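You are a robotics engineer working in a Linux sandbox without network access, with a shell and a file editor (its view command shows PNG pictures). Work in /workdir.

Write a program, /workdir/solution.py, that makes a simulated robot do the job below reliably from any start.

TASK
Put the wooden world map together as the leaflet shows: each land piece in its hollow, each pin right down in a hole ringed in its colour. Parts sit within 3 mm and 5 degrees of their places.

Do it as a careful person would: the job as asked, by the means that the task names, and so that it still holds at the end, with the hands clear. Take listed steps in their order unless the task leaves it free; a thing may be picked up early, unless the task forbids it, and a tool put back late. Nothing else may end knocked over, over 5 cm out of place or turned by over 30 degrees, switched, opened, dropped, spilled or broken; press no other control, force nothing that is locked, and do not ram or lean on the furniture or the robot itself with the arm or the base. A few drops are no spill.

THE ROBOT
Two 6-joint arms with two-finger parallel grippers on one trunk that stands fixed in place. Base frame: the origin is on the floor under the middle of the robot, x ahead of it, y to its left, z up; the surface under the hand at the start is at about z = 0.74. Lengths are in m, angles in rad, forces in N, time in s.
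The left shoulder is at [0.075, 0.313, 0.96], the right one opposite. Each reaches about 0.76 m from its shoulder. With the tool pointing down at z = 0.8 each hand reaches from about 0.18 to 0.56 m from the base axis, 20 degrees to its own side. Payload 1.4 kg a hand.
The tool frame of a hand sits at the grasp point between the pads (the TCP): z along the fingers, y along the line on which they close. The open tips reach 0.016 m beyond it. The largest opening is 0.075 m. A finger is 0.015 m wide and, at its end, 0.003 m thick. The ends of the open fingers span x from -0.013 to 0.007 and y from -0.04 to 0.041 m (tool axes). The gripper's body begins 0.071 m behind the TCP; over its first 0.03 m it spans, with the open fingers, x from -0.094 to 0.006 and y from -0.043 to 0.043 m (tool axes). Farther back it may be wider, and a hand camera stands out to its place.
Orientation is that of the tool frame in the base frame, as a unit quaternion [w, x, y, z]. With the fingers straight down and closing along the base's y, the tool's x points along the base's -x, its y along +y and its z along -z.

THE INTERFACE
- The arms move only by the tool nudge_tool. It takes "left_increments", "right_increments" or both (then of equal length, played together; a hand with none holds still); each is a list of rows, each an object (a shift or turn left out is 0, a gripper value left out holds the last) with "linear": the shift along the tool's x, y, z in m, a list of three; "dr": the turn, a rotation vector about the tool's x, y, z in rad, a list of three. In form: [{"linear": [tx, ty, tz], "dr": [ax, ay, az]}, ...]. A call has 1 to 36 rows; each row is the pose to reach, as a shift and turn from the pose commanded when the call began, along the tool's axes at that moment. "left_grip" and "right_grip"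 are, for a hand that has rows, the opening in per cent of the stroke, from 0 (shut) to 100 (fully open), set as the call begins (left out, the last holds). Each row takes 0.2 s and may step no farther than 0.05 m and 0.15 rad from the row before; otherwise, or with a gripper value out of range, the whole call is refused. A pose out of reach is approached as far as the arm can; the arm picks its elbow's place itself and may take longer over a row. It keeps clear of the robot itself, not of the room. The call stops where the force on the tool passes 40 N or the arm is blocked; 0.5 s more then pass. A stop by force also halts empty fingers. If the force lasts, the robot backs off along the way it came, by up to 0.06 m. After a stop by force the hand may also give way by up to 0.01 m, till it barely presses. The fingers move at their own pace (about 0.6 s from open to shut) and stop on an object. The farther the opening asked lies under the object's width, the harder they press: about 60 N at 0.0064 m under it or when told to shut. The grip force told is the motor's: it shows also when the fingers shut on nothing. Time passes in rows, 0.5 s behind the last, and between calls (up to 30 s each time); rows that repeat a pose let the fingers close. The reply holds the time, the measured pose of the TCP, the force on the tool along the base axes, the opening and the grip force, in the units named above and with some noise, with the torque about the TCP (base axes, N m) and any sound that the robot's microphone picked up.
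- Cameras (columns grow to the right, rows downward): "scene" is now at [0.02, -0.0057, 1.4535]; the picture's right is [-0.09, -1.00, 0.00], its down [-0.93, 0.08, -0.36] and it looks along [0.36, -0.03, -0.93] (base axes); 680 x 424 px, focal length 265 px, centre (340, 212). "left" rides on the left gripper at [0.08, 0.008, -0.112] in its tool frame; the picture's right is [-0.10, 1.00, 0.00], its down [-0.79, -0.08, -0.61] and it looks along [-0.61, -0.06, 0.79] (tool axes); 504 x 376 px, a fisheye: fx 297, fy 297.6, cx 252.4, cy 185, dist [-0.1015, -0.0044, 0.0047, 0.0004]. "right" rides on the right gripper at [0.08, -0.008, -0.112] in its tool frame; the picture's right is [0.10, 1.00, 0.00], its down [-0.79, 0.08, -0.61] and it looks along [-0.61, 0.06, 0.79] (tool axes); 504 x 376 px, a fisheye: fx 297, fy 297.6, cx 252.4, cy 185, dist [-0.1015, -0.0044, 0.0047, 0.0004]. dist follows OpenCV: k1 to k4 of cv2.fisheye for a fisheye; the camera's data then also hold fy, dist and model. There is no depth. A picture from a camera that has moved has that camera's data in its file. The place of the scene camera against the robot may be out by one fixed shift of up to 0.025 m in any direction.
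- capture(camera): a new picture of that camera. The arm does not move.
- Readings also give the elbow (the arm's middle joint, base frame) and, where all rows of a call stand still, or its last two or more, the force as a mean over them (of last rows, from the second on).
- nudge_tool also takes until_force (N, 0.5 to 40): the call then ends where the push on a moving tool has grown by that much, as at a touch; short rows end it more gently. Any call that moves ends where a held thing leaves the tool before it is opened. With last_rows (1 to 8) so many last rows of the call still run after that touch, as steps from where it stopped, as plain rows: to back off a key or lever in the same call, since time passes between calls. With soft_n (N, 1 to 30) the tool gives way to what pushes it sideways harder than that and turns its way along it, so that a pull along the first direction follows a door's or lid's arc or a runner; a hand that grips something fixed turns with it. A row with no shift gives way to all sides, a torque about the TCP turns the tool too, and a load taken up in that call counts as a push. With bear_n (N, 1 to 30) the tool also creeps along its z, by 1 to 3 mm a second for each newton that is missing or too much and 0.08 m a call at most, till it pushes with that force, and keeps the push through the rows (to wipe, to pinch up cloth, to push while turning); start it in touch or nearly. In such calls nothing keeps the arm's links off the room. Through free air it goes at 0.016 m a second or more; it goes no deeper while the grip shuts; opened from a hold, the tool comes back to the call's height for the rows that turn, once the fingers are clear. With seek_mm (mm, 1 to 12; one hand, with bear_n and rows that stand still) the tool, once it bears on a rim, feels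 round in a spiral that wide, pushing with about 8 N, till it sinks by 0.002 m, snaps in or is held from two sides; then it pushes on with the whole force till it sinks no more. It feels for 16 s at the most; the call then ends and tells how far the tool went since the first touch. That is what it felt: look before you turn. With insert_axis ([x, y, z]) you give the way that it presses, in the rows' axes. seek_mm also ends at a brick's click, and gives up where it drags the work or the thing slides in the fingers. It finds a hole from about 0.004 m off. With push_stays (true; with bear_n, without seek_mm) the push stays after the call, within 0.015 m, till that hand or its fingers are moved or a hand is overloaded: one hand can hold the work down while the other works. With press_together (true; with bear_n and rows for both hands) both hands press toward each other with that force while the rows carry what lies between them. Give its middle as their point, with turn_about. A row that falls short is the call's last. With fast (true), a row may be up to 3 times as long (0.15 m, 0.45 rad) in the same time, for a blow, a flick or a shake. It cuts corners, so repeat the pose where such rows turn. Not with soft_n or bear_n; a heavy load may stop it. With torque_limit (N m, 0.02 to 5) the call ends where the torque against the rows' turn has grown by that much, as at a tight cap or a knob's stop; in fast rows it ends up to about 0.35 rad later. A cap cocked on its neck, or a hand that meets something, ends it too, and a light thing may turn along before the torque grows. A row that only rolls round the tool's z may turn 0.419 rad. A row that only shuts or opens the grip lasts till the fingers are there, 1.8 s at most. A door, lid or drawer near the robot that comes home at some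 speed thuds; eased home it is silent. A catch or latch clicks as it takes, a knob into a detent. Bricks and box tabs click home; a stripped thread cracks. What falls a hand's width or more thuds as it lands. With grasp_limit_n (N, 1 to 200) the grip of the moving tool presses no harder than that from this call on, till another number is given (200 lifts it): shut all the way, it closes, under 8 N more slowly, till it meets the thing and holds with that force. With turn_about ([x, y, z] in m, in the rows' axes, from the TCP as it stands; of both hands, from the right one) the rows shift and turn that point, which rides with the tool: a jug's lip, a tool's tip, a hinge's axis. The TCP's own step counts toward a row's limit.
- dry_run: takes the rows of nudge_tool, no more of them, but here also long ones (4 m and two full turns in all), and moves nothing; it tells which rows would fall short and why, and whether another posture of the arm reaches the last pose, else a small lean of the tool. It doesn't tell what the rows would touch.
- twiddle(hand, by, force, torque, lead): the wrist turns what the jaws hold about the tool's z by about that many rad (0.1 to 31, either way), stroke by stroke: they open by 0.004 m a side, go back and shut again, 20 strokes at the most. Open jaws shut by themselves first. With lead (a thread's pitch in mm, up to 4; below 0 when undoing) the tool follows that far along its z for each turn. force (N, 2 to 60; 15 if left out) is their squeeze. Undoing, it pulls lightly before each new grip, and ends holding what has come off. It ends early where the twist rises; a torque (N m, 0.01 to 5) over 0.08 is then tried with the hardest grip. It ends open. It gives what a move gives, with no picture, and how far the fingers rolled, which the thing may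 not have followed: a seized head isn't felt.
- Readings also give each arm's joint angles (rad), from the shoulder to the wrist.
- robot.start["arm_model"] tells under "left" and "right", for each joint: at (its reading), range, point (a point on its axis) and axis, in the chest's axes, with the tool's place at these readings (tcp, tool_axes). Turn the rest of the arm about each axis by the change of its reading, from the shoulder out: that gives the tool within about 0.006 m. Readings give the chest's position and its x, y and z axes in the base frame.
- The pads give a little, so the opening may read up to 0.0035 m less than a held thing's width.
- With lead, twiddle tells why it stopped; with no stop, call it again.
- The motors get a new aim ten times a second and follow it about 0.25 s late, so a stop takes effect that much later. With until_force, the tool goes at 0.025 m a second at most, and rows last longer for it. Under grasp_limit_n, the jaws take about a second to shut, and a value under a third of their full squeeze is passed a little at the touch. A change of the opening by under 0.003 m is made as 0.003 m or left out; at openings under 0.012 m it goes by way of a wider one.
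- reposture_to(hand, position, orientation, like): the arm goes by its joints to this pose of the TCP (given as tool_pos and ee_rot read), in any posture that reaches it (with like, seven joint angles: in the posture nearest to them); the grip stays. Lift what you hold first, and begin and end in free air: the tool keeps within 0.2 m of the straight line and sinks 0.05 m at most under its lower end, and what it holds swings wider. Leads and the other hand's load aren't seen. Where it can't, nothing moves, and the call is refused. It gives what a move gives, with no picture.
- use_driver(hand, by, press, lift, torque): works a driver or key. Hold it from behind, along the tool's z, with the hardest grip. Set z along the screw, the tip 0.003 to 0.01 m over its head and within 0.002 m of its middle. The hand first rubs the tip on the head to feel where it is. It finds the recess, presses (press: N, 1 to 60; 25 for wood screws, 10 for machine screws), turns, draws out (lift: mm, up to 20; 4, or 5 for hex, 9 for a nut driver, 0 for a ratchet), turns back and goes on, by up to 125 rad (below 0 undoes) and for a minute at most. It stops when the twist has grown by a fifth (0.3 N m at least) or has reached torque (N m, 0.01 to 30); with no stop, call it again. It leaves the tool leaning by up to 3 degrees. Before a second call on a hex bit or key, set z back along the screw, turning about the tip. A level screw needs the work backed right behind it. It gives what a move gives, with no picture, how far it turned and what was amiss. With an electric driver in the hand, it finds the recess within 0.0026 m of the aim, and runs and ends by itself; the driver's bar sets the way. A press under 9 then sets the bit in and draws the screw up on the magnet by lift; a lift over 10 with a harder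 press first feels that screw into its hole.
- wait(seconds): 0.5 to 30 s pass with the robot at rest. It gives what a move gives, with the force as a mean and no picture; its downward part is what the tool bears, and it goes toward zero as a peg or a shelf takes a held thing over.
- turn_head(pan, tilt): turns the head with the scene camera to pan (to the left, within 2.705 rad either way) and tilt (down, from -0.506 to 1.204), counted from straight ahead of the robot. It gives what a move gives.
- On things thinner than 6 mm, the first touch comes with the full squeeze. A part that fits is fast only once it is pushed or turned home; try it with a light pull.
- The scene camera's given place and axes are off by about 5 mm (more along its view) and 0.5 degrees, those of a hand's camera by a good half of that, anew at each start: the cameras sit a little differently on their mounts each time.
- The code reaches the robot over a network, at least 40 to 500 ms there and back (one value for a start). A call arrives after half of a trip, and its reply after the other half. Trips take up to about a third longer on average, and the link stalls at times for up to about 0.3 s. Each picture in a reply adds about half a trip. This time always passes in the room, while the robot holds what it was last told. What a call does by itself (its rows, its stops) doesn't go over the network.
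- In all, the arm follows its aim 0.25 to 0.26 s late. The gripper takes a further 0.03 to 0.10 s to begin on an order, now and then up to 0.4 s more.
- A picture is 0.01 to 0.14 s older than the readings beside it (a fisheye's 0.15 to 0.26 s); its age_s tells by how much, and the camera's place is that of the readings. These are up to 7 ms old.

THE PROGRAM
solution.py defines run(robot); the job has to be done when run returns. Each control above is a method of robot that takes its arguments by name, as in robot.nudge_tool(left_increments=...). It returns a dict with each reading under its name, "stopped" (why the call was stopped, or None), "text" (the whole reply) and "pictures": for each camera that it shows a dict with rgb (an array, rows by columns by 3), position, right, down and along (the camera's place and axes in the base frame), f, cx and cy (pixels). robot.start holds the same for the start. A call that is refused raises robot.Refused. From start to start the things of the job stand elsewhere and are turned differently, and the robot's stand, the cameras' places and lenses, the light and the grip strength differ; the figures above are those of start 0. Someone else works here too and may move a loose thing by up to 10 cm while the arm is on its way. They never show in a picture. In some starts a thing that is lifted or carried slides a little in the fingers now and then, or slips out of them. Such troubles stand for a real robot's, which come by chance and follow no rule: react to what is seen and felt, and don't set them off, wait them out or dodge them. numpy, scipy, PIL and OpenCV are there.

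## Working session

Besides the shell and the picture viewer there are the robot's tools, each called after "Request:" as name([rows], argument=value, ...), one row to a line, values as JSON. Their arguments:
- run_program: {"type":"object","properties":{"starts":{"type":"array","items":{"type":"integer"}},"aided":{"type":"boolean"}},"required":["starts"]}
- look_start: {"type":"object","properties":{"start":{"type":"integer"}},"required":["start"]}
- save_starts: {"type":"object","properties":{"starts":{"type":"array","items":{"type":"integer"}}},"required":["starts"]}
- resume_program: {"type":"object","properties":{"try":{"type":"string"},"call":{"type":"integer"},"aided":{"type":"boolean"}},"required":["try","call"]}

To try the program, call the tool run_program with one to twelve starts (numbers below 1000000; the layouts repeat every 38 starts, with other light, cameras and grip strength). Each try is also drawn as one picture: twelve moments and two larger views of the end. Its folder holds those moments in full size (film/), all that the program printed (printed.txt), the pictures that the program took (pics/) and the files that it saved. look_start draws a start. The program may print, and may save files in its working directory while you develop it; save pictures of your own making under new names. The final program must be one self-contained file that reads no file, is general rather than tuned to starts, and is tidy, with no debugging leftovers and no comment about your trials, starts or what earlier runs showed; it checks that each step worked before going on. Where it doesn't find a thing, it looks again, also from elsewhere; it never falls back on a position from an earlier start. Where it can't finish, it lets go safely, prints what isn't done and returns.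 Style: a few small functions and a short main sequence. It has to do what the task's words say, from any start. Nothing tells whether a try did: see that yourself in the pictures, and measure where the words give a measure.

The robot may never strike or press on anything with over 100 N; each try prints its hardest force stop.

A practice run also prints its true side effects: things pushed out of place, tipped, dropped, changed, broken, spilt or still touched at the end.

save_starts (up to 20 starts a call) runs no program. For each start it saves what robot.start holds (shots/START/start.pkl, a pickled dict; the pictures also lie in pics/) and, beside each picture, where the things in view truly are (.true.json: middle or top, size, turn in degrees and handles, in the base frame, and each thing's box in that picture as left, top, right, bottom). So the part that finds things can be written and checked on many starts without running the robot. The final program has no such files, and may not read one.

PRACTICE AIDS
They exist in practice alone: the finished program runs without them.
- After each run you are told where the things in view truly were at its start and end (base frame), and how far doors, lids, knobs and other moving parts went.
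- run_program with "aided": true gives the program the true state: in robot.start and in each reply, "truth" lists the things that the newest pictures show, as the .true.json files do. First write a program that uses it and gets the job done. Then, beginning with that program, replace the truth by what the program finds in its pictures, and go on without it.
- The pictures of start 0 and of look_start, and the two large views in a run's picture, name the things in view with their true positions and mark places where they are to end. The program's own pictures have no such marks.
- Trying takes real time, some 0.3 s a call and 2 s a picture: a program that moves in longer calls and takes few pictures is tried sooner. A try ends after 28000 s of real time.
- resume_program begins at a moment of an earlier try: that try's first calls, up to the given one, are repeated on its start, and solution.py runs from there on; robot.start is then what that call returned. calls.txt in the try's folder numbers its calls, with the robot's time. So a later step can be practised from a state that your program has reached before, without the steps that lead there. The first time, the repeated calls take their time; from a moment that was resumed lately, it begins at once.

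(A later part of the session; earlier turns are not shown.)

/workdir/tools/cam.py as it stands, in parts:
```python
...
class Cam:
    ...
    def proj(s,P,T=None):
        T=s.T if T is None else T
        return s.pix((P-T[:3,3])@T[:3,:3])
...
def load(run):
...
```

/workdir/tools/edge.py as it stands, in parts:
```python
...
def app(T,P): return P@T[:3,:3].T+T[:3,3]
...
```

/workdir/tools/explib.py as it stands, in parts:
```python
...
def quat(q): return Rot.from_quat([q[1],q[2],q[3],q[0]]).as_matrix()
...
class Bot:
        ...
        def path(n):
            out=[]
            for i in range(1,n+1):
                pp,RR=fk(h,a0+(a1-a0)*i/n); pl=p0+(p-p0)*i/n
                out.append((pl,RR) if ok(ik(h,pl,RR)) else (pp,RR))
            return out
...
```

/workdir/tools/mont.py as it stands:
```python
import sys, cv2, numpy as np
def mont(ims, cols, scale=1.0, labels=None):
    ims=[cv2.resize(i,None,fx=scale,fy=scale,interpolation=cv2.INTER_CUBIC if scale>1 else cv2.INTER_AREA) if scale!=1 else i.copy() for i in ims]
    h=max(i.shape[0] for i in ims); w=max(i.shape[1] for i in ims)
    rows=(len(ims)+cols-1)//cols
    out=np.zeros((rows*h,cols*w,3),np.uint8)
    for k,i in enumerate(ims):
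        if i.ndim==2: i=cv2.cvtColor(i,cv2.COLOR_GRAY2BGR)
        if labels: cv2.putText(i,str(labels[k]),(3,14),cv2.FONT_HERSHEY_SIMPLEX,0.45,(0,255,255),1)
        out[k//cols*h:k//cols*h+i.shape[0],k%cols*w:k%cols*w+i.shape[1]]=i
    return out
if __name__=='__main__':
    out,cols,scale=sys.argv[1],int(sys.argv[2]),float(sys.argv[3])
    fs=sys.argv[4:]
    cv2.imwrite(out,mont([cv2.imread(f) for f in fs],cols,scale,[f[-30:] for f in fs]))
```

```bash
cd /workdir && ls && ls tools runs && cat runs/008_start37/printed.txt | head -100 && cat solution.py
```

```text
pics
runs
shots
solution.py
start0
tools
v
runs:
002_start1
004_start23
005_start17
006_start15
007_start17
008_start37

tools:
ba_board.py
ba_joint.py
ba_piece.py
board.pkl
cam.py
edge.py
explib.py
init_model.py
joint.pkl
kin.py
kinfit.py
mont.py
pieces.pkl
rectv.py
view.py
right t 2.4 err mm [ 2.7 -0.3  2.1] dq mrad [  5.   5. -15.   6.  -2.  -6.] None F [-1.5, 2.2, -0.8]
left t 4.2 err mm [ 1.4 -1.4  0. ] dq mrad [-9.  1. -3.  3.  3.  5.] None F [-1.8, -1.3, 0.2]
left t 5.6 err mm [0.9 0.6 1.6] dq mrad [-2. -2. -4.  2.  5.  6.] None F [1.8, 1.4, 0.1]
100 0.075 0.1
70 0.053 0.0
45 0.034 0.0
20 0.015 0.1
0 0.0 45.5
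100 0.0747 0.0
left t 16.8 err mm [-1.3  0.5 -2.1] dq mrad [ 3.  3.  5. -4.  0. -3.] None F [0.2, 0.2, -0.2]
right t 18.6 err mm [0.4 1.2 1. ] dq mrad [ 6. -2. -2.  6. -3. -2.] None F [-1.2, 0.1, 1.0]
100 0.075 0.1
70 0.053 0.1
45 0.034 0.1
20 0.015 0.1
0 0.0 45.0
100 0.075 0.1
right t 29.7 err mm [-1.  -2.6 -2.2] dq mrad [-7. 10. -3. -2. -0. 10.] None F [-2.5, 1.3, -2.3]
right t 33.3 err mm [-0.5  1.   2.5] dq mrad [ 3. -9.  2.  2. -2. -5.] None F [-2.5, -3.3, -0.9]
left t 37.9 err mm [-1.9  0.7  1.2] dq mrad [ -2. -11.   8.   0.   6.  14.] None F [-2.3, 0.3, 0.3]
left t 41.3 err mm [-0.5 -0.5 -3.4] dq mrad [-4.  4.  9. -9.  4.  6.] None F [-2.9, -0.4, -2.5]
left t 42.6 err mm [ 0.3 -1.6  0.5] dq mrad [-2.  0. -0. -4. -4.  5.] None F [3.0, 0.1, -0.2]
right t 46.0 err mm [ 0.7 -0.6 -0.8] dq mrad [-3.  4. -1.  1. -0.  2.] None F [0.8, 1.8, 0.4]
right t 52.1 err mm [ 0.2 -0.1  0.1] dq mrad [-4.  2. -2.  2.  4.  7.] None F [1.8, 1.9, -0.8]
left t 56.8 err mm [-1.3  1.   0. ] dq mrad [ 5. -2.  2. -2. -2. -9.] None F [-1.9, -2.6, -1.1]
right t 60.2 err mm [ 0.7  0.  -1. ] dq mrad [-1.  1.  3. -6. -0. -3.] None F [2.0, 0.3, -0.2]
left t 63.5 err mm [-0.2 -0.3 -0.2] dq mrad [-0.  1. -0.  0.  0. -6.] None F [-0.2, -1.0, 0.5]
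0.9 0 stopped in row 22 (left hand): the force on the tool changed by as much as was asked; the commanded pose now lies on the row's line, as far along as the tool got [0.2694 0.5603 0.7587] [-0.1, -0.1, 1.7] [-0.04, -0.01, 0.01] [0.894  0.688  1.836  0.618  0.0002 0.003 ]
left t 69.6 err mm [-0.9 -1.3 -2.8] dq mrad [ 2.  6.  4. -3.  0.  6.] None F [0.5, -0.6, -2.3]
left t 71.0 err mm [ 0.2 -0.9 -2.1] dq mrad [-3.  5.  4. -7. -0.  0.] None F [1.3, 2.8, -0.5]
0.9 0.4 stopped in row 18 (left hand): the force on the tool changed by as much as was asked; the commanded pose now lies on the row's line, as far along as the tool got [0.2725 0.5602 0.7643] [1.2, 0.5, -0.4] [0.0, 0.02, -0.01] [0.885  0.415  2.306  0.016  0.0032 0.012 ]
left t 76.5 err mm [-2.1 -1.6 -3.4] dq mrad [ 1.  6.  6. -1.  2.  5.] None F [-1.0, -2.8, 0.5]
left t 79.7 err mm [-0.2 -0.5 -0.5] dq mrad [-2. -2.  6. -4.  3.  3.] None F [-1.5, -0.2, 0.5]
2.4 0.0 stopped in row 21 (left hand): the force on the tool changed by as much as was asked; the commanded pose now lies on the row's line, as far along as the tool got [0.2681 0.5583 0.758 ] [-0.5, -0.8, 0.3] [0.0, -0.02, -0.07] [1.023  0.578  2.044  0.524  0.0022 1.384 ]
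left t 85.7 err mm [-0.1 -1.8 -3.3] dq mrad [-3.  9.  4. -2.  2.  3.] None F [-0.4, 0.5, -0.2]
left t 87.5 err mm [-0.1  1.1 -0.4] dq mrad [ 5.  4. -7.  3. -5. -6.] None F [-0.2, -0.8, 1.1]
2.4 0.6 stopped in row 19 (left hand): the force on the tool changed by as much as was asked; the commanded pose now lies on the row's line, as far along as the tool got [0.271  0.5611 0.7639] [0.7, -0.3, 0.8] [-0.03, 0.0, 0.01] [0.723  0.588  2.016  0.614  0.5912 1.7   ]
left t 93.1 err mm [-3.1 -3.2 -3.4] dq mrad [ -2.  -1.  20. -10.   2.  -1.] None F [-0.8, 0.4, -1.0]
left t 94.1 err mm [-1.1 -0.2 -0.3] dq mrad [  2.  -7.  12. -12.   1.  -1.] None F [-3.1, -1.8, 0.8]
2.4 0.8 stopped in row 19 (left hand): the force on the tool changed by as much as was asked; the commanded pose now lies on the row's line, as far along as the tool got [0.269  0.5602 0.7636] [0.4, 0.6, 1.5] [-0.02, -0.02, -0.01] [0.63   0.663  1.97   0.709  0.7822 1.852 ]
left t 99.7 err mm [-1.6 -2.3  0.3] dq mrad [-3. -4.  8.  5.  3.  2.] None F [-0.7, -1.0, -1.5]
left t 100.7 err mm [-1.  -1.2 -0.2] dq mrad [ 2. -7.  8. -6. -7. -3.] None F [0.5, -0.7, 0.9]
2.4 0.95 stopped in row 19 (left hand): the force on the tool changed by as much as was asked; the commanded pose now lies on the row's line, as far along as the tool got [0.2695 0.5594 0.7625] [0.3, 0.6, 0.0] [0.0, 0.0, -0.02] [0.567  0.759  1.89   0.846  0.9062 2.005 ]
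left t 106.3 err mm [-0.3  0.7 -2. ] dq mrad [ 2.  4.  2. -8. -0. -2.] None F [-0.1, 1.1, -0.9]
left t 109.8 err mm [-0.3 -0.5 -0.2] dq mrad [-1. -3.  5. -3.  1. -4.] None F [0.1, 1.3, 0.6]
2.4 -0.6 stopped in row 22 (left hand): the force on the tool changed by as much as was asked; the commanded pose now lies on the row's line, as far along as the tool got [0.2696 0.5612 0.7516] [0.1, 0.6, 0.3] [0.01, 0.03, -0.03] [ 1.257   0.88    1.799   0.733  -0.5398  1.066 ]
left t 116.0 err mm [-0.4 -2.  -3.4] dq mrad [ 1. 13.  1.  1. -2. -1.] None F [-0.2, 0.1, -1.3]
left t 116.9 err mm [-0.8 -1.6 -0.6] dq mrad [-0.  0.  3.  2.  2. -3.] None F [-0.1, -2.2, 0.7]
2.4 -0.8 stopped in row 23 (left hand): the force on the tool changed by as much as was asked; the commanded pose now lies on the row's line, as far along as the tool got [0.2702 0.56   0.7496] [-0.3, 0.7, 0.3] [0.03, 0.04, -0.04] [ 1.302   1.035   1.656   0.897  -0.6908  0.935 ]
left t 123.3 err mm [ 1.9 -3.1 -4.2] dq mrad [ -7.   7.   9. -15.  -2.   4.] None F [-0.4, 3.5, -2.1]
left t 124.3 err mm [-0.8 -1.  -2.4] dq mrad [  0.  -0.   8. -13.   3.  -3.] None F [-0.3, -2.3, 0.1]
2.4 -0.95 stopped in row 21 (left hand): the force on the tool changed by as much as was asked; the commanded pose now lies on the row's line, as far along as the tool got [0.2697 0.5607 0.7609] [0.4, 0.0, 0.2] [-0.05, -0.03, 0.01] [ 1.328   1.115   1.559   1.051  -0.7928  0.815 ]
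left t 130.2 err mm [ 0.6 -1.1 -3.2] dq mrad [-2. 10.  1. -5. -5. -1.] None F [-0.2, 3.9, -1.4]
import numpy as np, time, pickle
from scipy.spatial.transform import Rotation as Rot
np.set_printoptions(precision=4,suppress=True,linewidth=200)
def quat(q): return Rot.from_quat([q[1],q[2],q[3],q[0]]).as_matrix()
def rx(a): c,s=np.cos(a),np.sin(a); return np.array([[1,0,0],[0,c,-s],[0,s,c]])
def ry(a): c,s=np.cos(a),np.sin(a); return np.array([[c,0,s],[0,1,0],[-s,0,c]])
def rz(a): c,s=np.cos(a),np.sin(a); return np.array([[c,-s,0],[s,c,0],[0,0,1]])
FLIP=np.diag([-1.,1,-1])
def down(yaw, lean=0.0): return rz(yaw)@ry(-lean)@FLIP
SIDE={'left':1,'right':-1}
LO=np.array([-2.5,-1.53,0.3,-1.53,-1.53,-2.05]); HI=np.array([2.5,2.05,3.05,1.53,1.53,2.05])
def fk(h,a):
    pitch=a[1]+a[2]+a[3]-np.pi
    w=np.array([0.02,0,0])+ry(a[1])@[0,0,0.264]+ry(a[1]+a[2]-np.pi/2)@[0.245,0,0.06]+ry(pitch)@[0,0,-0.074]
    R=rz(a[0])@ry(pitch)@rx(a[4])@rz(a[5])@FLIP
    return np.array([0.06,0.3*SIDE[h],0.96])+rz(a[0])@w+R@[0.044,0,0.1663],R
def ik(h,p,R):
    w=np.array(p)-R@[0.044,0,0.1663]-[0.06,0.3*SIDE[h],0.96]
    a0=np.arctan2(w[1],w[0]); M=rz(-a0)@R@FLIP
    a4=-np.arcsin(M[1,2]); pitch=np.arctan2(M[0,2],M[2,2]); a5=np.arctan2(M[1,0],M[1,1])
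    u=rz(-a0)@w-[0.02,0,0]+ry(pitch)@[0,0,0.074]
    l1,l2=0.264,np.hypot(0.245,0.06); d=np.hypot(u[0],u[2])
    c=(d*d-l1*l1-l2*l2)/(2*l1*l2)
    if abs(c)>1: return None
    b=np.arccos(c); a1=np.arctan2(u[0],u[2])-np.arctan2(l2*np.sin(b),l1+l2*np.cos(b)); a2=b+np.arctan2(0.06,0.245)
    return np.array([a0,a1,a2,pitch+np.pi-a1-a2,a4,a5])
def ok(a): return a is not None and (a>LO).all() and (a<HI).all()
def canon(h,q): s=SIDE[h]; return np.array([-s*q[0],q[1],q[3],q[4],s*(q[5]-np.pi/2),s*q[6]])
class Bot:
    def __init__(s, robot):
        s.r=robot; s.last=robot.start; s.log=[]
        s.cmd={h:s.pose(h) for h in SIDE}
    def pose(s,h): return np.array(s.last[h+'_tool_pos']), quat(s.last[h+'_ee_rot'])
    def q(s,h): return canon(h,s.last[h+'_joint angles'])
    def call(s,name,**k):
        out=getattr(s.r,name)(**k)
        if 'left_tool_pos' in out: s.last=out
        s.log.append((name,k,out,dict(s.cmd)))
        return out
    def play(s,h,poses,**k):
        p0,R0=s.cmd[h]
        rows=[{'linear':(R0.T@(p-p0)).tolist(),'dr':Rot.from_matrix(R0.T@R).as_rotvec().tolist()} for p,R in poses]
        s.cmd[h]=poses[-1]
        return s.call('nudge_tool',**{h+'_increments':rows},**k)
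    def move(s,h,p,R,step=0.03,turn=0.12,hold=0,quiet=False,**k):
        p=np.array(p,float)
        if not ok(ik(h,p,R)): print('UNREACHABLE',h,p,ik(h,p,R)); return None
        p0,R0=s.cmd[h]
        a0,a1=ik(h,p0,R0),ik(h,p,R)
        def path(n):
            out=[]
            for i in range(1,n+1):
                pp,RR=fk(h,a0+(a1-a0)*i/n); pl=p0+(p-p0)*i/n
                out.append((pl,RR) if ok(ik(h,pl,RR)) else (pp,RR))
            return out
        n=1
        while True:
            P=[(p0,R0)]+path(n)
            if all(np.linalg.norm(a[0]-b[0])<step and Rot.from_matrix(a[1].T@b[1]).magnitude()<turn for a,b in zip(P,P[1:])) or n>200: break
            n+=1
        P=P[1:]+P[-1:]*hold
        for i in range(0,len(P),18 if Rot.from_matrix(R0.T@R).magnitude()>2.5 else 36): out=s.play(h,P[i:i+(18 if Rot.from_matrix(R0.T@R).magnitude()>2.5 else 36)],**k)
        p1,R1=s.pose(h)
        if not quiet: print(h,'t',out['time_s'],'err mm',np.round((p1-p)*1000,1),'dq mrad',np.round((s.q(h)-a1)*1000,0),out['stopped'],'F',out[h+'_ft_force'])
        return out
    def look(s,h,target,dist,yaw,lean,px=0.25):
        """camera dist from target, target px rad above the optical axis"""
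        R=down(yaw,lean); ang=np.arctan2(0.61,0.79)-px
        d=R@np.array([-np.sin(ang),0,np.cos(ang)])
        p=np.array(target)-dist*d-R@[0.08,0.008*SIDE[h],-0.112]
        if p[2]<0.795: print('LOW',p); return None
        if s.move(h,p,R,hold=1) is not None: return s.call('capture',camera=h)
    def save(s,name='log.pkl'):
        pickle.dump((s.r.start,s.log),open(name,'wb'))
def az(h,p): return np.arctan2(p[1]-0.3*SIDE[h],p[0]-0.06)
def run(robot):
    b=Bot(robot)
    T={t['name']:np.array(t['centre']) for t in robot.start['truth']}
    B=T['map board']+[0,0,0.01]
    b.move('right',[0.3,-0.45,0.95],down(-0.5)); b.move('left',[0.25,0.5,0.95],down(0.7))
    for h in SIDE:
        b.move(h,[0.25,0.55*SIDE[h],0.85],down(0.7*SIDE[h]))
        for g in (100,70,45,20,0,100):
            b.play(h,[b.cmd[h]]*4,**{h+'_grip':g}); b.call('capture',camera=h); print(g,b.last[h+'_width'],b.last[h+'_grasp_force'])
        b.move(h,[0.25,0.5*SIDE[h],0.95],down(0.7*SIDE[h]))
    # side view of the right hand
    b.move('right',[0.33,-0.08,0.85],down(0.0))
    b.move('left',[0.33,0.1,0.86],down(-1.57,0.55)); b.call('capture',camera='left')
    b.play('right',[b.cmd['right']]*4,right_grip=0); b.call('capture',camera='left')
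    b.move('left',[0.33,0.13,0.98],down(-1.57,0.7)); b.call('capture',camera='left')
    b.move('left',[0.33,0.17,0.90],down(-1.57,0.6)); b.call('capture',camera='left')
    b.move('right',[0.33,-0.08,0.85],down(1.57)); b.call('capture',camera='left')
    b.move('right',[0.33,-0.12,0.85],down(-1.3)); b.call('capture',camera='left')
    b.move('left',[0.25,0.5,0.95],down(0.7))
    b.move('right',[0.3,-0.2,0.95],down(0.3))
    # support function on the table, left hand
    h='left'
    b.play(h,[b.cmd[h]]*3,left_grip=20)
    for yaw,lean in ((0.9,0),(0.9,0.4),(2.4,0.),(2.4,0.6),(2.4,0.8),(2.4,0.95),(2.4,-0.6),(2.4,-0.8),(2.4,-0.95)):
        p=np.array([0.27,0.56,0.81]); R=down(yaw,lean)
        if b.move(h,p,R) is None: continue
        b.play(h,[(p-[0,0,0.003*i],R) for i in range(1,26)],until_force=5)
        o=b.last; print(yaw,lean,o['stopped'],b.pose(h)[0],o[h+'_ft_force'],o[h+'_moment'],b.q(h))
        b.call('capture',camera=h)
        b.cmd[h]=b.pose(h); b.move(h,p+[0,0,0.02],R)
    b.save()
```

```bash
cd /workdir && cat tools/cam.py tools/edge.py tools/view.py tools/kinfit.py
```

```text
import numpy as np, cv2
class Cam:
    def __init__(s,p):
        s.rgb=p['rgb']; s.f=np.array([p['f'],p.get('fy',p['f'])]); s.c=np.array([p['cx'],p['cy']]); s.k=p.get('dist')
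        R=np.array([p['right'],p['down'],p['along']]).T; u,_,vt=np.linalg.svd(R)
        s.T=np.eye(4); s.T[:3,:3]=u@vt; s.T[:3,3]=p['position']
    def pix(s,X):
        if s.k is None: return X[...,:2]/X[...,2:]*s.f+s.c
        r=np.hypot(X[...,0],X[...,1])+1e-12; t=np.arctan2(r,X[...,2]); t2=t*t; k=s.k
        return X[...,:2]*(t*(1+t2*(k[0]+t2*(k[1]+t2*(k[2]+t2*k[3]))))/r)[...,None]*s.f+s.c
    def proj(s,P,T=None):
        T=s.T if T is None else T
        return s.pix((P-T[:3,3])@T[:3,:3])
    def ray(s,uv):
        d=(np.array(uv,float)-s.c)/s.f
        if s.k is None: return np.concatenate([d,np.ones_like(d[...,:1])],-1)
        r=np.hypot(d[...,0],d[...,1])+1e-12; t=r.copy(); k=s.k
        for _ in range(8): t2=t*t; t=r/(1+t2*(k[0]+t2*(k[1]+t2*(k[2]+t2*k[3]))))
        return np.concatenate([d*(np.sin(t)/r)[...,None],np.cos(t)[...,None]],-1)
    def hit(s,uv,z,T=None):
        T=s.T if T is None else T
        d=s.ray(uv)@T[:3,:3].T
        return T[:3,3]+d*((z-T[2,3])/d[...,2])[...,None]
def load(run):
    import pickle,glob
    st,log=pickle.load(open(glob.glob(f'/workdir/runs/{run}*')[0]+'/log.pkl','rb'))
    V=[]; last=st
    for c in ('left','right','scene'): V.append((c,Cam(st['pictures'][c]),st,st.get('truth'),None))
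    for name,k,out,cmd in log:
        if 'left_tool_pos' in out: last=out
        for c,p in out.get('pictures',{}).items(): V.append((c,Cam(p),last,out.get('truth'),cmd))
    return V
def rect(cam,T,half,s,z,Tc=None):
    xs=np.arange(-half[0],half[0],1/s); ys=np.arange(half[1],-half[1],-1/s)
    X,Y=np.meshgrid(xs,ys); P=np.stack([X/1000,Y/1000,np.full_like(X,z)],-1)@T[:3,:3].T+T[:3,3]
    uv=cam.proj(P,Tc).astype(np.float32)
    return cv2.remap(cam.rgb,uv[...,0],uv[...,1],cv2.INTER_CUBIC)[...,::-1].copy()
def grid(im,half,s,step=10):
    im=(255*(im/255.)**0.7).astype('uint8')
    for x in range(-200,201,step):
        u=int((x+half[0])*s)
        if 0<=u<im.shape[1]:
            im[::4,u]=(255,255,255); cv2.putText(im,str(x),(u+1,im.shape[0]-3),0,0.38,(0,255,255),1)
        v=int((half[1]-x)*s)
        if 0<=v<im.shape[0]:
            im[v,::4]=(255,255,255); cv2.putText(im,str(x),(1,v-2),0,0.38,(0,255,255),1)
    return im
def planar(x,y,z,yaw):
    T=np.eye(4); c,s=np.cos(yaw),np.sin(yaw); T[:2,:2]=[[c,-s],[s,c]]; T[:3,3]=x,y,z; return T
import numpy as np, cv2
from scipy.spatial.transform import Rotation as Rot
def inv(T):
    o=np.eye(4); o[:3,:3]=T[:3,:3].T; o[:3,3]=-T[:3,:3].T@T[:3,3]; return o
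def exp6(x):
    T=np.eye(4); T[:3,:3]=Rot.from_rotvec(x[3:]).as_matrix(); T[:3,3]=x[:3]; return T
def log6(T): return np.r_[T[:3,3],Rot.from_matrix(T[:3,:3]).as_rotvec()]
def app(T,P): return P@T[:3,:3].T+T[:3,3]
def inside(poly,p):
    a,b=poly[None],np.roll(poly,-1,0)[None]; x,y=p[:,:1],p[:,1:2]
    cross=(a[...,1]>y)!=(b[...,1]>y)
    xs=a[...,0]+(y-a[...,1])*(b[...,0]-a[...,0])/(b[...,1]-a[...,1]+1e-12)
    return (cross&(xs>x)).sum(1)%2==1
def along(poly,step=0.002,margin=0.0012):
    I=[];S=[]
    for i,(a,b) in enumerate(zip(poly,np.roll(poly,-1,0))):
        L=np.linalg.norm(b-a); n=max(1,int((L-2*margin)/step)+1)
        s=0.5+(np.arange(n)-(n-1)/2)*step/L
        I+=[i]*n; S+=list(s)
    I=np.array(I);S=np.array(S); a=poly[I]; b=poly[(I+1)%len(poly)]
    d=(b-a)/np.linalg.norm(b-a,axis=1)[:,None]
    return a+(b-a)*S[:,None],np.c_[d[:,1],-d[:,0]],I,S
def offset(poly,c):
    d=np.roll(poly,-1,0)-poly; d/=np.linalg.norm(d,axis=1)[:,None]; n=np.c_[d[:,1],-d[:,0]]; m=np.roll(n,1,0)
    return poly+c*(n+m)/(1+(n*m).sum(1))[:,None]
def feat(rgb):
    f=cv2.GaussianBlur(rgb.astype(np.float32),(0,0),0.7)
    return f
def search(F,uv,n,L,want):
    """offset along n of the strongest step in direction want (Nx3 or nan)"""
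    s=np.arange(-L-1,L+1.01,0.5); t=np.c_[-n[:,1],n[:,0]]
    prof=0
    for k in (-1,0,1):
        g=(uv[:,None]+k*t[:,None]+s[None,:,None]*n[:,None]).astype(np.float32)
        prof=prof+cv2.remap(F,g[...,0],g[...,1],cv2.INTER_LINEAR,borderMode=cv2.BORDER_REPLICATE)/3
    g=(prof[:,2:]-prof[:,:-2]); s=s[1:-1]
    sc=np.einsum('nsc,nc->ns',g,want)/(prof.mean((1,2))[:,None]+10)
    peak=np.zeros_like(sc); peak[:,1:-1]=np.where((sc[:,1:-1]>=sc[:,2:])&(sc[:,1:-1]>=sc[:,:-2]),sc[:,1:-1],0)
    j=np.clip(np.argmax(peak*np.exp(-0.5*(s/L)**2),1),1,len(s)-2); i=np.arange(len(j))
    a,b,c=sc[i,j-1],sc[i,j],sc[i,j+1]
    return s[j]+0.5*np.clip(0.5*(a-c)/(a-2*b+c-1e-9),-.5,.5),peak[i,j]
def jac(cam,T,P,N):
    """P points, N outward normals & edge in object frame. T object->camera."""
    X=app(T,P); uv=cam.pix(X)
    J=np.stack([(cam.pix(X+1e-5*T[:3,i])-uv)/1e-5 for i in range(3)],-1)
    tan=np.c_[-N[:,1],N[:,0],0*N[:,0]]
    t=np.einsum('nij,nj->ni',J,tan); n=np.c_[t[:,1],-t[:,0]]; n/=np.linalg.norm(n,axis=1)[:,None]
    n*=np.sign(np.einsum('nij,nj,ni->n',J[:,:,:2],N,n))[:,None]
    G=np.einsum('ni,nij->nj',n,J)
    return uv,n,G
def open_mask(h):
    m=np.zeros((376,504),np.uint8)
    for poly in ([(178,125),(190,130),(190,295),(40,330),(60,250),(110,190)],[(312,130),(335,130),(440,250),(440,330),(305,300)],[(60,255),(440,255),(440,376),(60,376)]):
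        cv2.fillPoly(m,[np.array(poly)],1)
    m=cv2.dilate(m,np.ones((15,15),np.uint8))
    y,x=np.mgrid[:376,:504]; m[np.hypot(x-252,y-185)>262]=1; m[:4]=1;m[-4:]=1;m[:,:4]=1;m[:,-4:]=1
    return m
def free(m,uv):
    u=np.round(uv).astype(int); k=(u[:,0]>=0)&(u[:,0]<m.shape[1])&(u[:,1]>=0)&(u[:,1]<m.shape[0])
    k[k]=m[u[k,1],u[k,0]]==0
    return k
import sys,cv2,glob
sys.path.insert(0,'/workdir/tools')
from mont import mont
# view.py run cols scale idx...
run=glob.glob(f'/workdir/runs/{sys.argv[1]}*')[0]; cols=int(sys.argv[2]); sc=float(sys.argv[3])
fs=sorted(glob.glob(run+'/pics/*.png'))
sel=[]
for a in sys.argv[4:]:
    if ':' in a: sel+=fs[slice(*[int(x) if x else None for x in a.split(':')])]
    else: sel.append(fs[int(a)])
ims=[cv2.imread(f) for f in sel]
ims=[i if 'scene' in f else i[::-1,::-1] for i,f in zip(ims,sel)]
ims=[(255*(i/255.)**0.8).astype('uint8') for i in ims]
cv2.imwrite('/workdir/v/m.png',mont(ims,cols,sc,[str(fs.index(f))+' '+f.split('/')[-1] for f in sel]))
print(len(fs))
import sys; sys.path.insert(0,'/workdir/tools')
from explib import *
from edge import *
from cam import *
from scipy.optimize import least_squares
M,Vb,AV=pickle.load(open('/workdir/tools/joint.pkl','rb'))
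def TT(p,R): T=np.eye(4);T[:3,:3]=R;T[:3,3]=p;return T
for run in ('006','005'):
  for h in SIDE:
    V=[v for v in Vb if v['run']==run and v['h']==h]
    A=[]; 
    for v in V:
        Tt=TT(np.array(v['rd'][h+'_tool_pos']),quat(v['rd'][h+'_ee_rot'])); A.append(inv(Tt)@v['cam'].T)
    mount=A[0].copy(); mount[:3,3]=np.mean([a[:3,3] for a in A],0); mount[:3,:3]=Rot.from_matrix([a[:3,:3] for a in A]).mean().as_matrix()
    print(run,h,len(V),'mount',mount[:3].ravel(), np.std([log6(inv(mount)@a) for a in A],0)*1000)
    Q=[ik(h,(v['cam'].T@inv(mount))[:3,3],(v['cam'].T@inv(mount))[:3,:3]) for v in V]
    def lever(a):
        p,R=fk(h,a); e=0.264*np.sin(a[1]); f=0.252*np.sin(a[1]+a[2]-0.24); pit=a[1]+a[2]+a[3]-np.pi
        return np.array([0,(1.5*e+f*1.0-0.1*np.sin(pit))/0.5,(f-0.1*np.sin(pit))/0.25,-np.sin(pit)*np.cos(a[4]),-np.sin(a[4]),0])
    def res(x,sag):
        r=[]
        for v,a in zip(V,Q):
            T=TT(*fk(h,a+x[:6]+sag*x[15:21]*lever(a)))@mount@exp6(x[6:12])
            Tm=v['B']@planar(x[12],x[13],0,x[14])@inv(v['T'])
            D=TT(np.zeros(3),T[:3,:3].T@Tm[:3,:3]); look=np.array([0,-0.05,0.2])
            r.append(np.r_[(app(Tm,look)-app(T,look))*1000,Rot.from_matrix(Tm[:3,:3]@T[:3,:3].T).as_rotvec()*200])
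        return np.r_[np.ravel(r),x[:6]/0.05,x[6:9]/0.003,x[9:12]/0.006,x[12:14]/0.0003,x[14]/0.005,x[15:]/0.03]
    for sag in (0,1):
        r=least_squares(res,np.zeros(21),args=(sag,)); e=r.fun[:6*len(V)].reshape(-1,6)
        print('  off deg',np.degrees(r.x[:6]).round(2),'mount',(r.x[6:9]*1000).round(1),np.degrees(r.x[9:12]).round(2),'sag',np.degrees(r.x[15:]).round(2),'rms mm',e[:,:3].std(0).round(2),'deg',np.degrees(e[:,3:].std(0)/200).round(2))
```

```bash
cd /workdir && python tools/view.py 008 4 0.9 3:15 && cp v/m.png v/m1.png && python tools/view.py 008 3 1.2 15:21 && cp v/m.png v/m2.png && python tools/view.py 008 3 1.0 21:30 && cp v/m.png v/m3.png; ls runs/008_start37 runs/008_start37/pics | head -50
```

```text
30
30
30
runs/008_start37:
calls.txt
film
film.png
log.pkl
pics
printed.txt
solution.py

runs/008_start37/pics:
000_left.json
000_left.png
000_right.json
000_right.png
000_scene.json
000_scene.png
006_left.json
006_left.png
008_left.json
008_left.png
010_left.json
010_left.png
013_left.json
013_left.png
015_left.json
015_left.png
017_left.json
017_left.png
022_right.json
022_right.png
024_right.json
024_right.png
026_right.json
026_right.png
029_right.json
029_right.png
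031_right.json
031_right.png
033_right.json
033_right.png
038_left.json
038_left.png
041_left.json
041_left.png
043_left.json
043_left.png
045_left.json
045_left.png
048_left.json
048_left.png
```

View /workdir/v/m1.png

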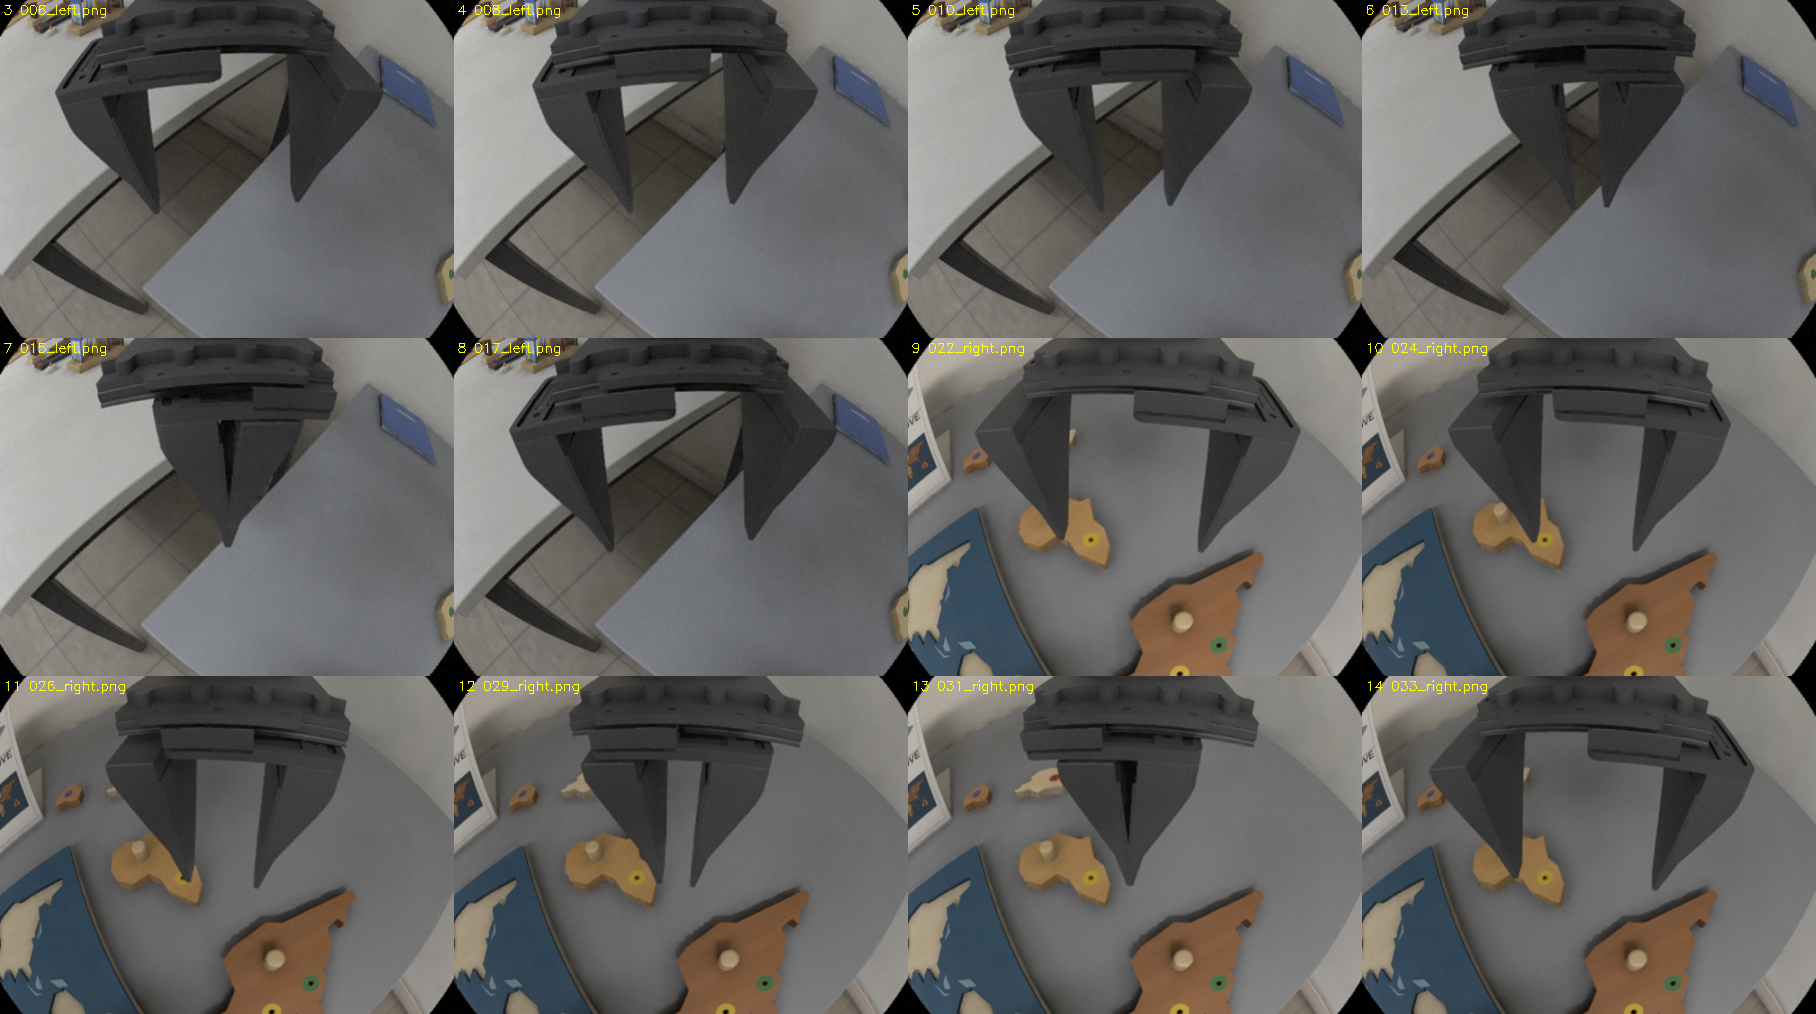

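View /workdir/v/m2.png

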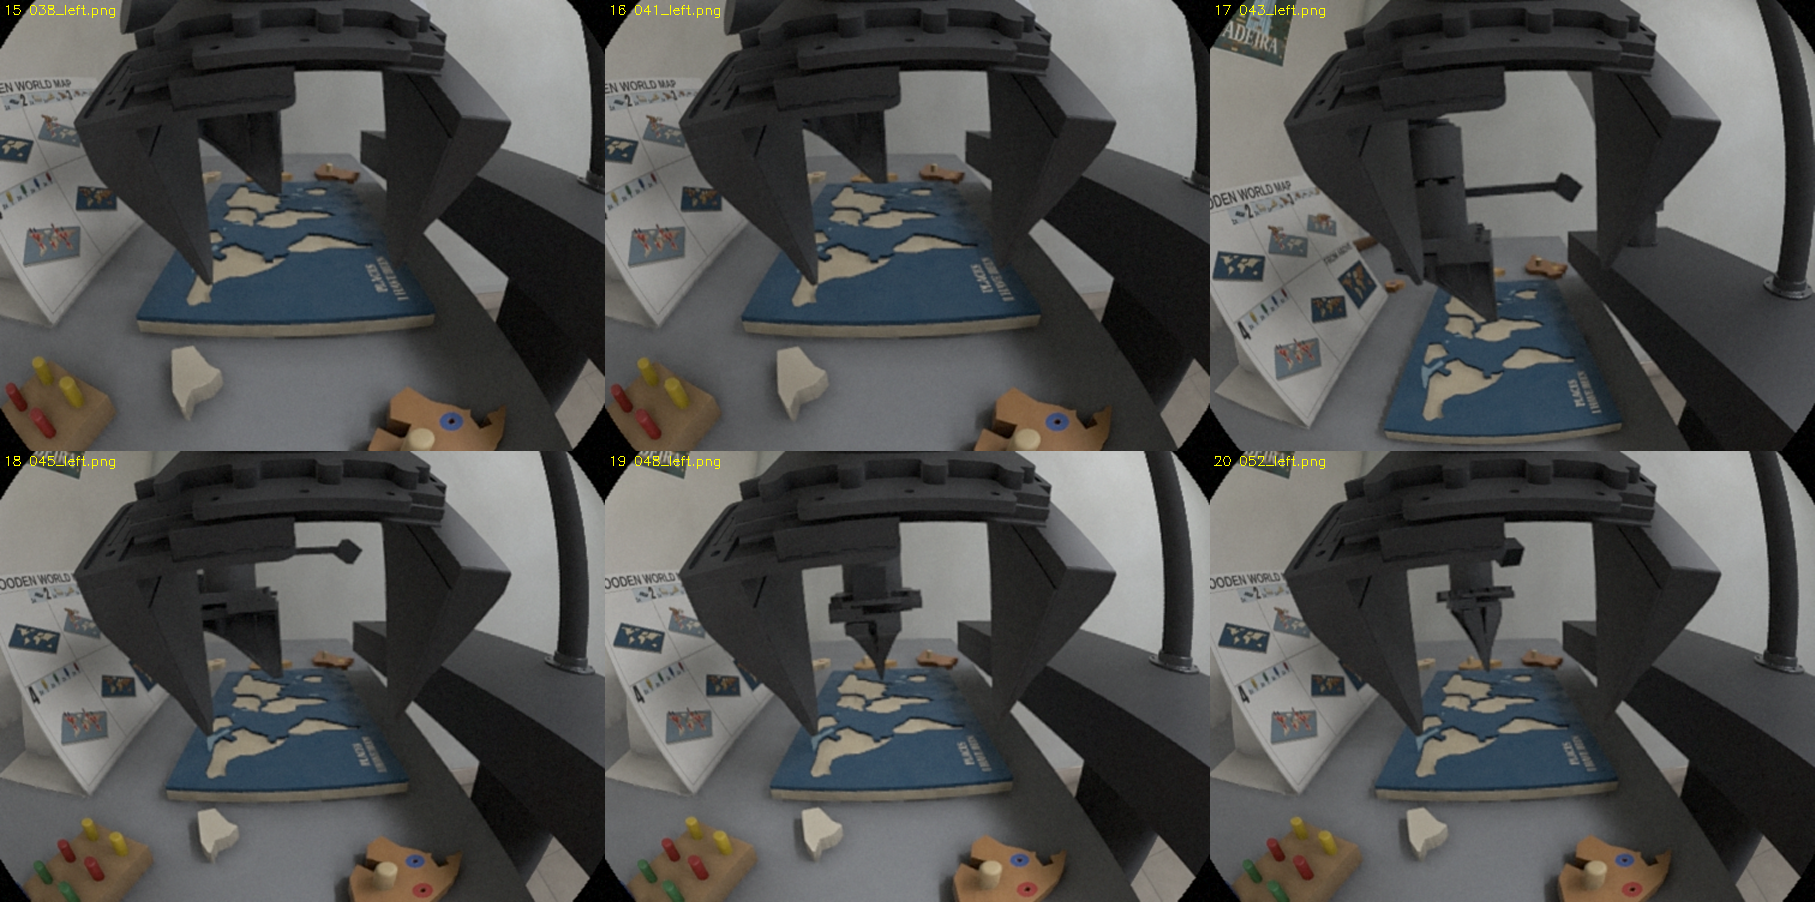

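```bash
cd /workdir && cat > /tmp/a.py <<'E'
import sys; sys.path.insert(0,'/workdir/tools')
from explib import *
from edge import *
from cam import *
V=load('008')
def TT(p,R): T=np.eye(4);T[:3,:3]=R;T[:3,3]=p;return T
out=[]
for i in (15,17,18):
    c,cam,rd,tr,cmd=V[i]
    Tr=TT(np.array(rd['right_tool_pos']),quat(rd['right_ee_rot']))
    # plane y=0 of right tool; x from -0.13..0.13, z from -0.2..0.04
    s=2.6
    xs=np.arange(-130,130,1/s); zs=np.arange(-200,50,1/s)
    X,Z=np.meshgrid(xs,zs); P=app(Tr,np.stack([X/1000,0*X,Z/1000],-1))
    uv=cam.proj(P).astype(np.float32)
    im=cv2.remap(cam.rgb,uv[...,0],uv[...,1],cv2.INTER_CUBIC)[...,::-1].copy()
    im=(255*(im/255.)**0.5).astype('uint8')
    for x in range(-120,121,20):
        im[::4,int((x+130)*s)]=(0,255,255); cv2.putText(im,str(x),(int((x+130)*s),12),0,.4,(0,255,255))
    for z in range(-200,41,20):
        im[int((z+200)*s),::4]=(0,255,255); cv2.putText(im,str(z),(0,int((z+200)*s)),0,.4,(0,255,255))
    out.append(im)
cv2.imwrite('v/m.png',np.hstack(out))
E
python /tmp/a.py
```

```text
(no output)
```

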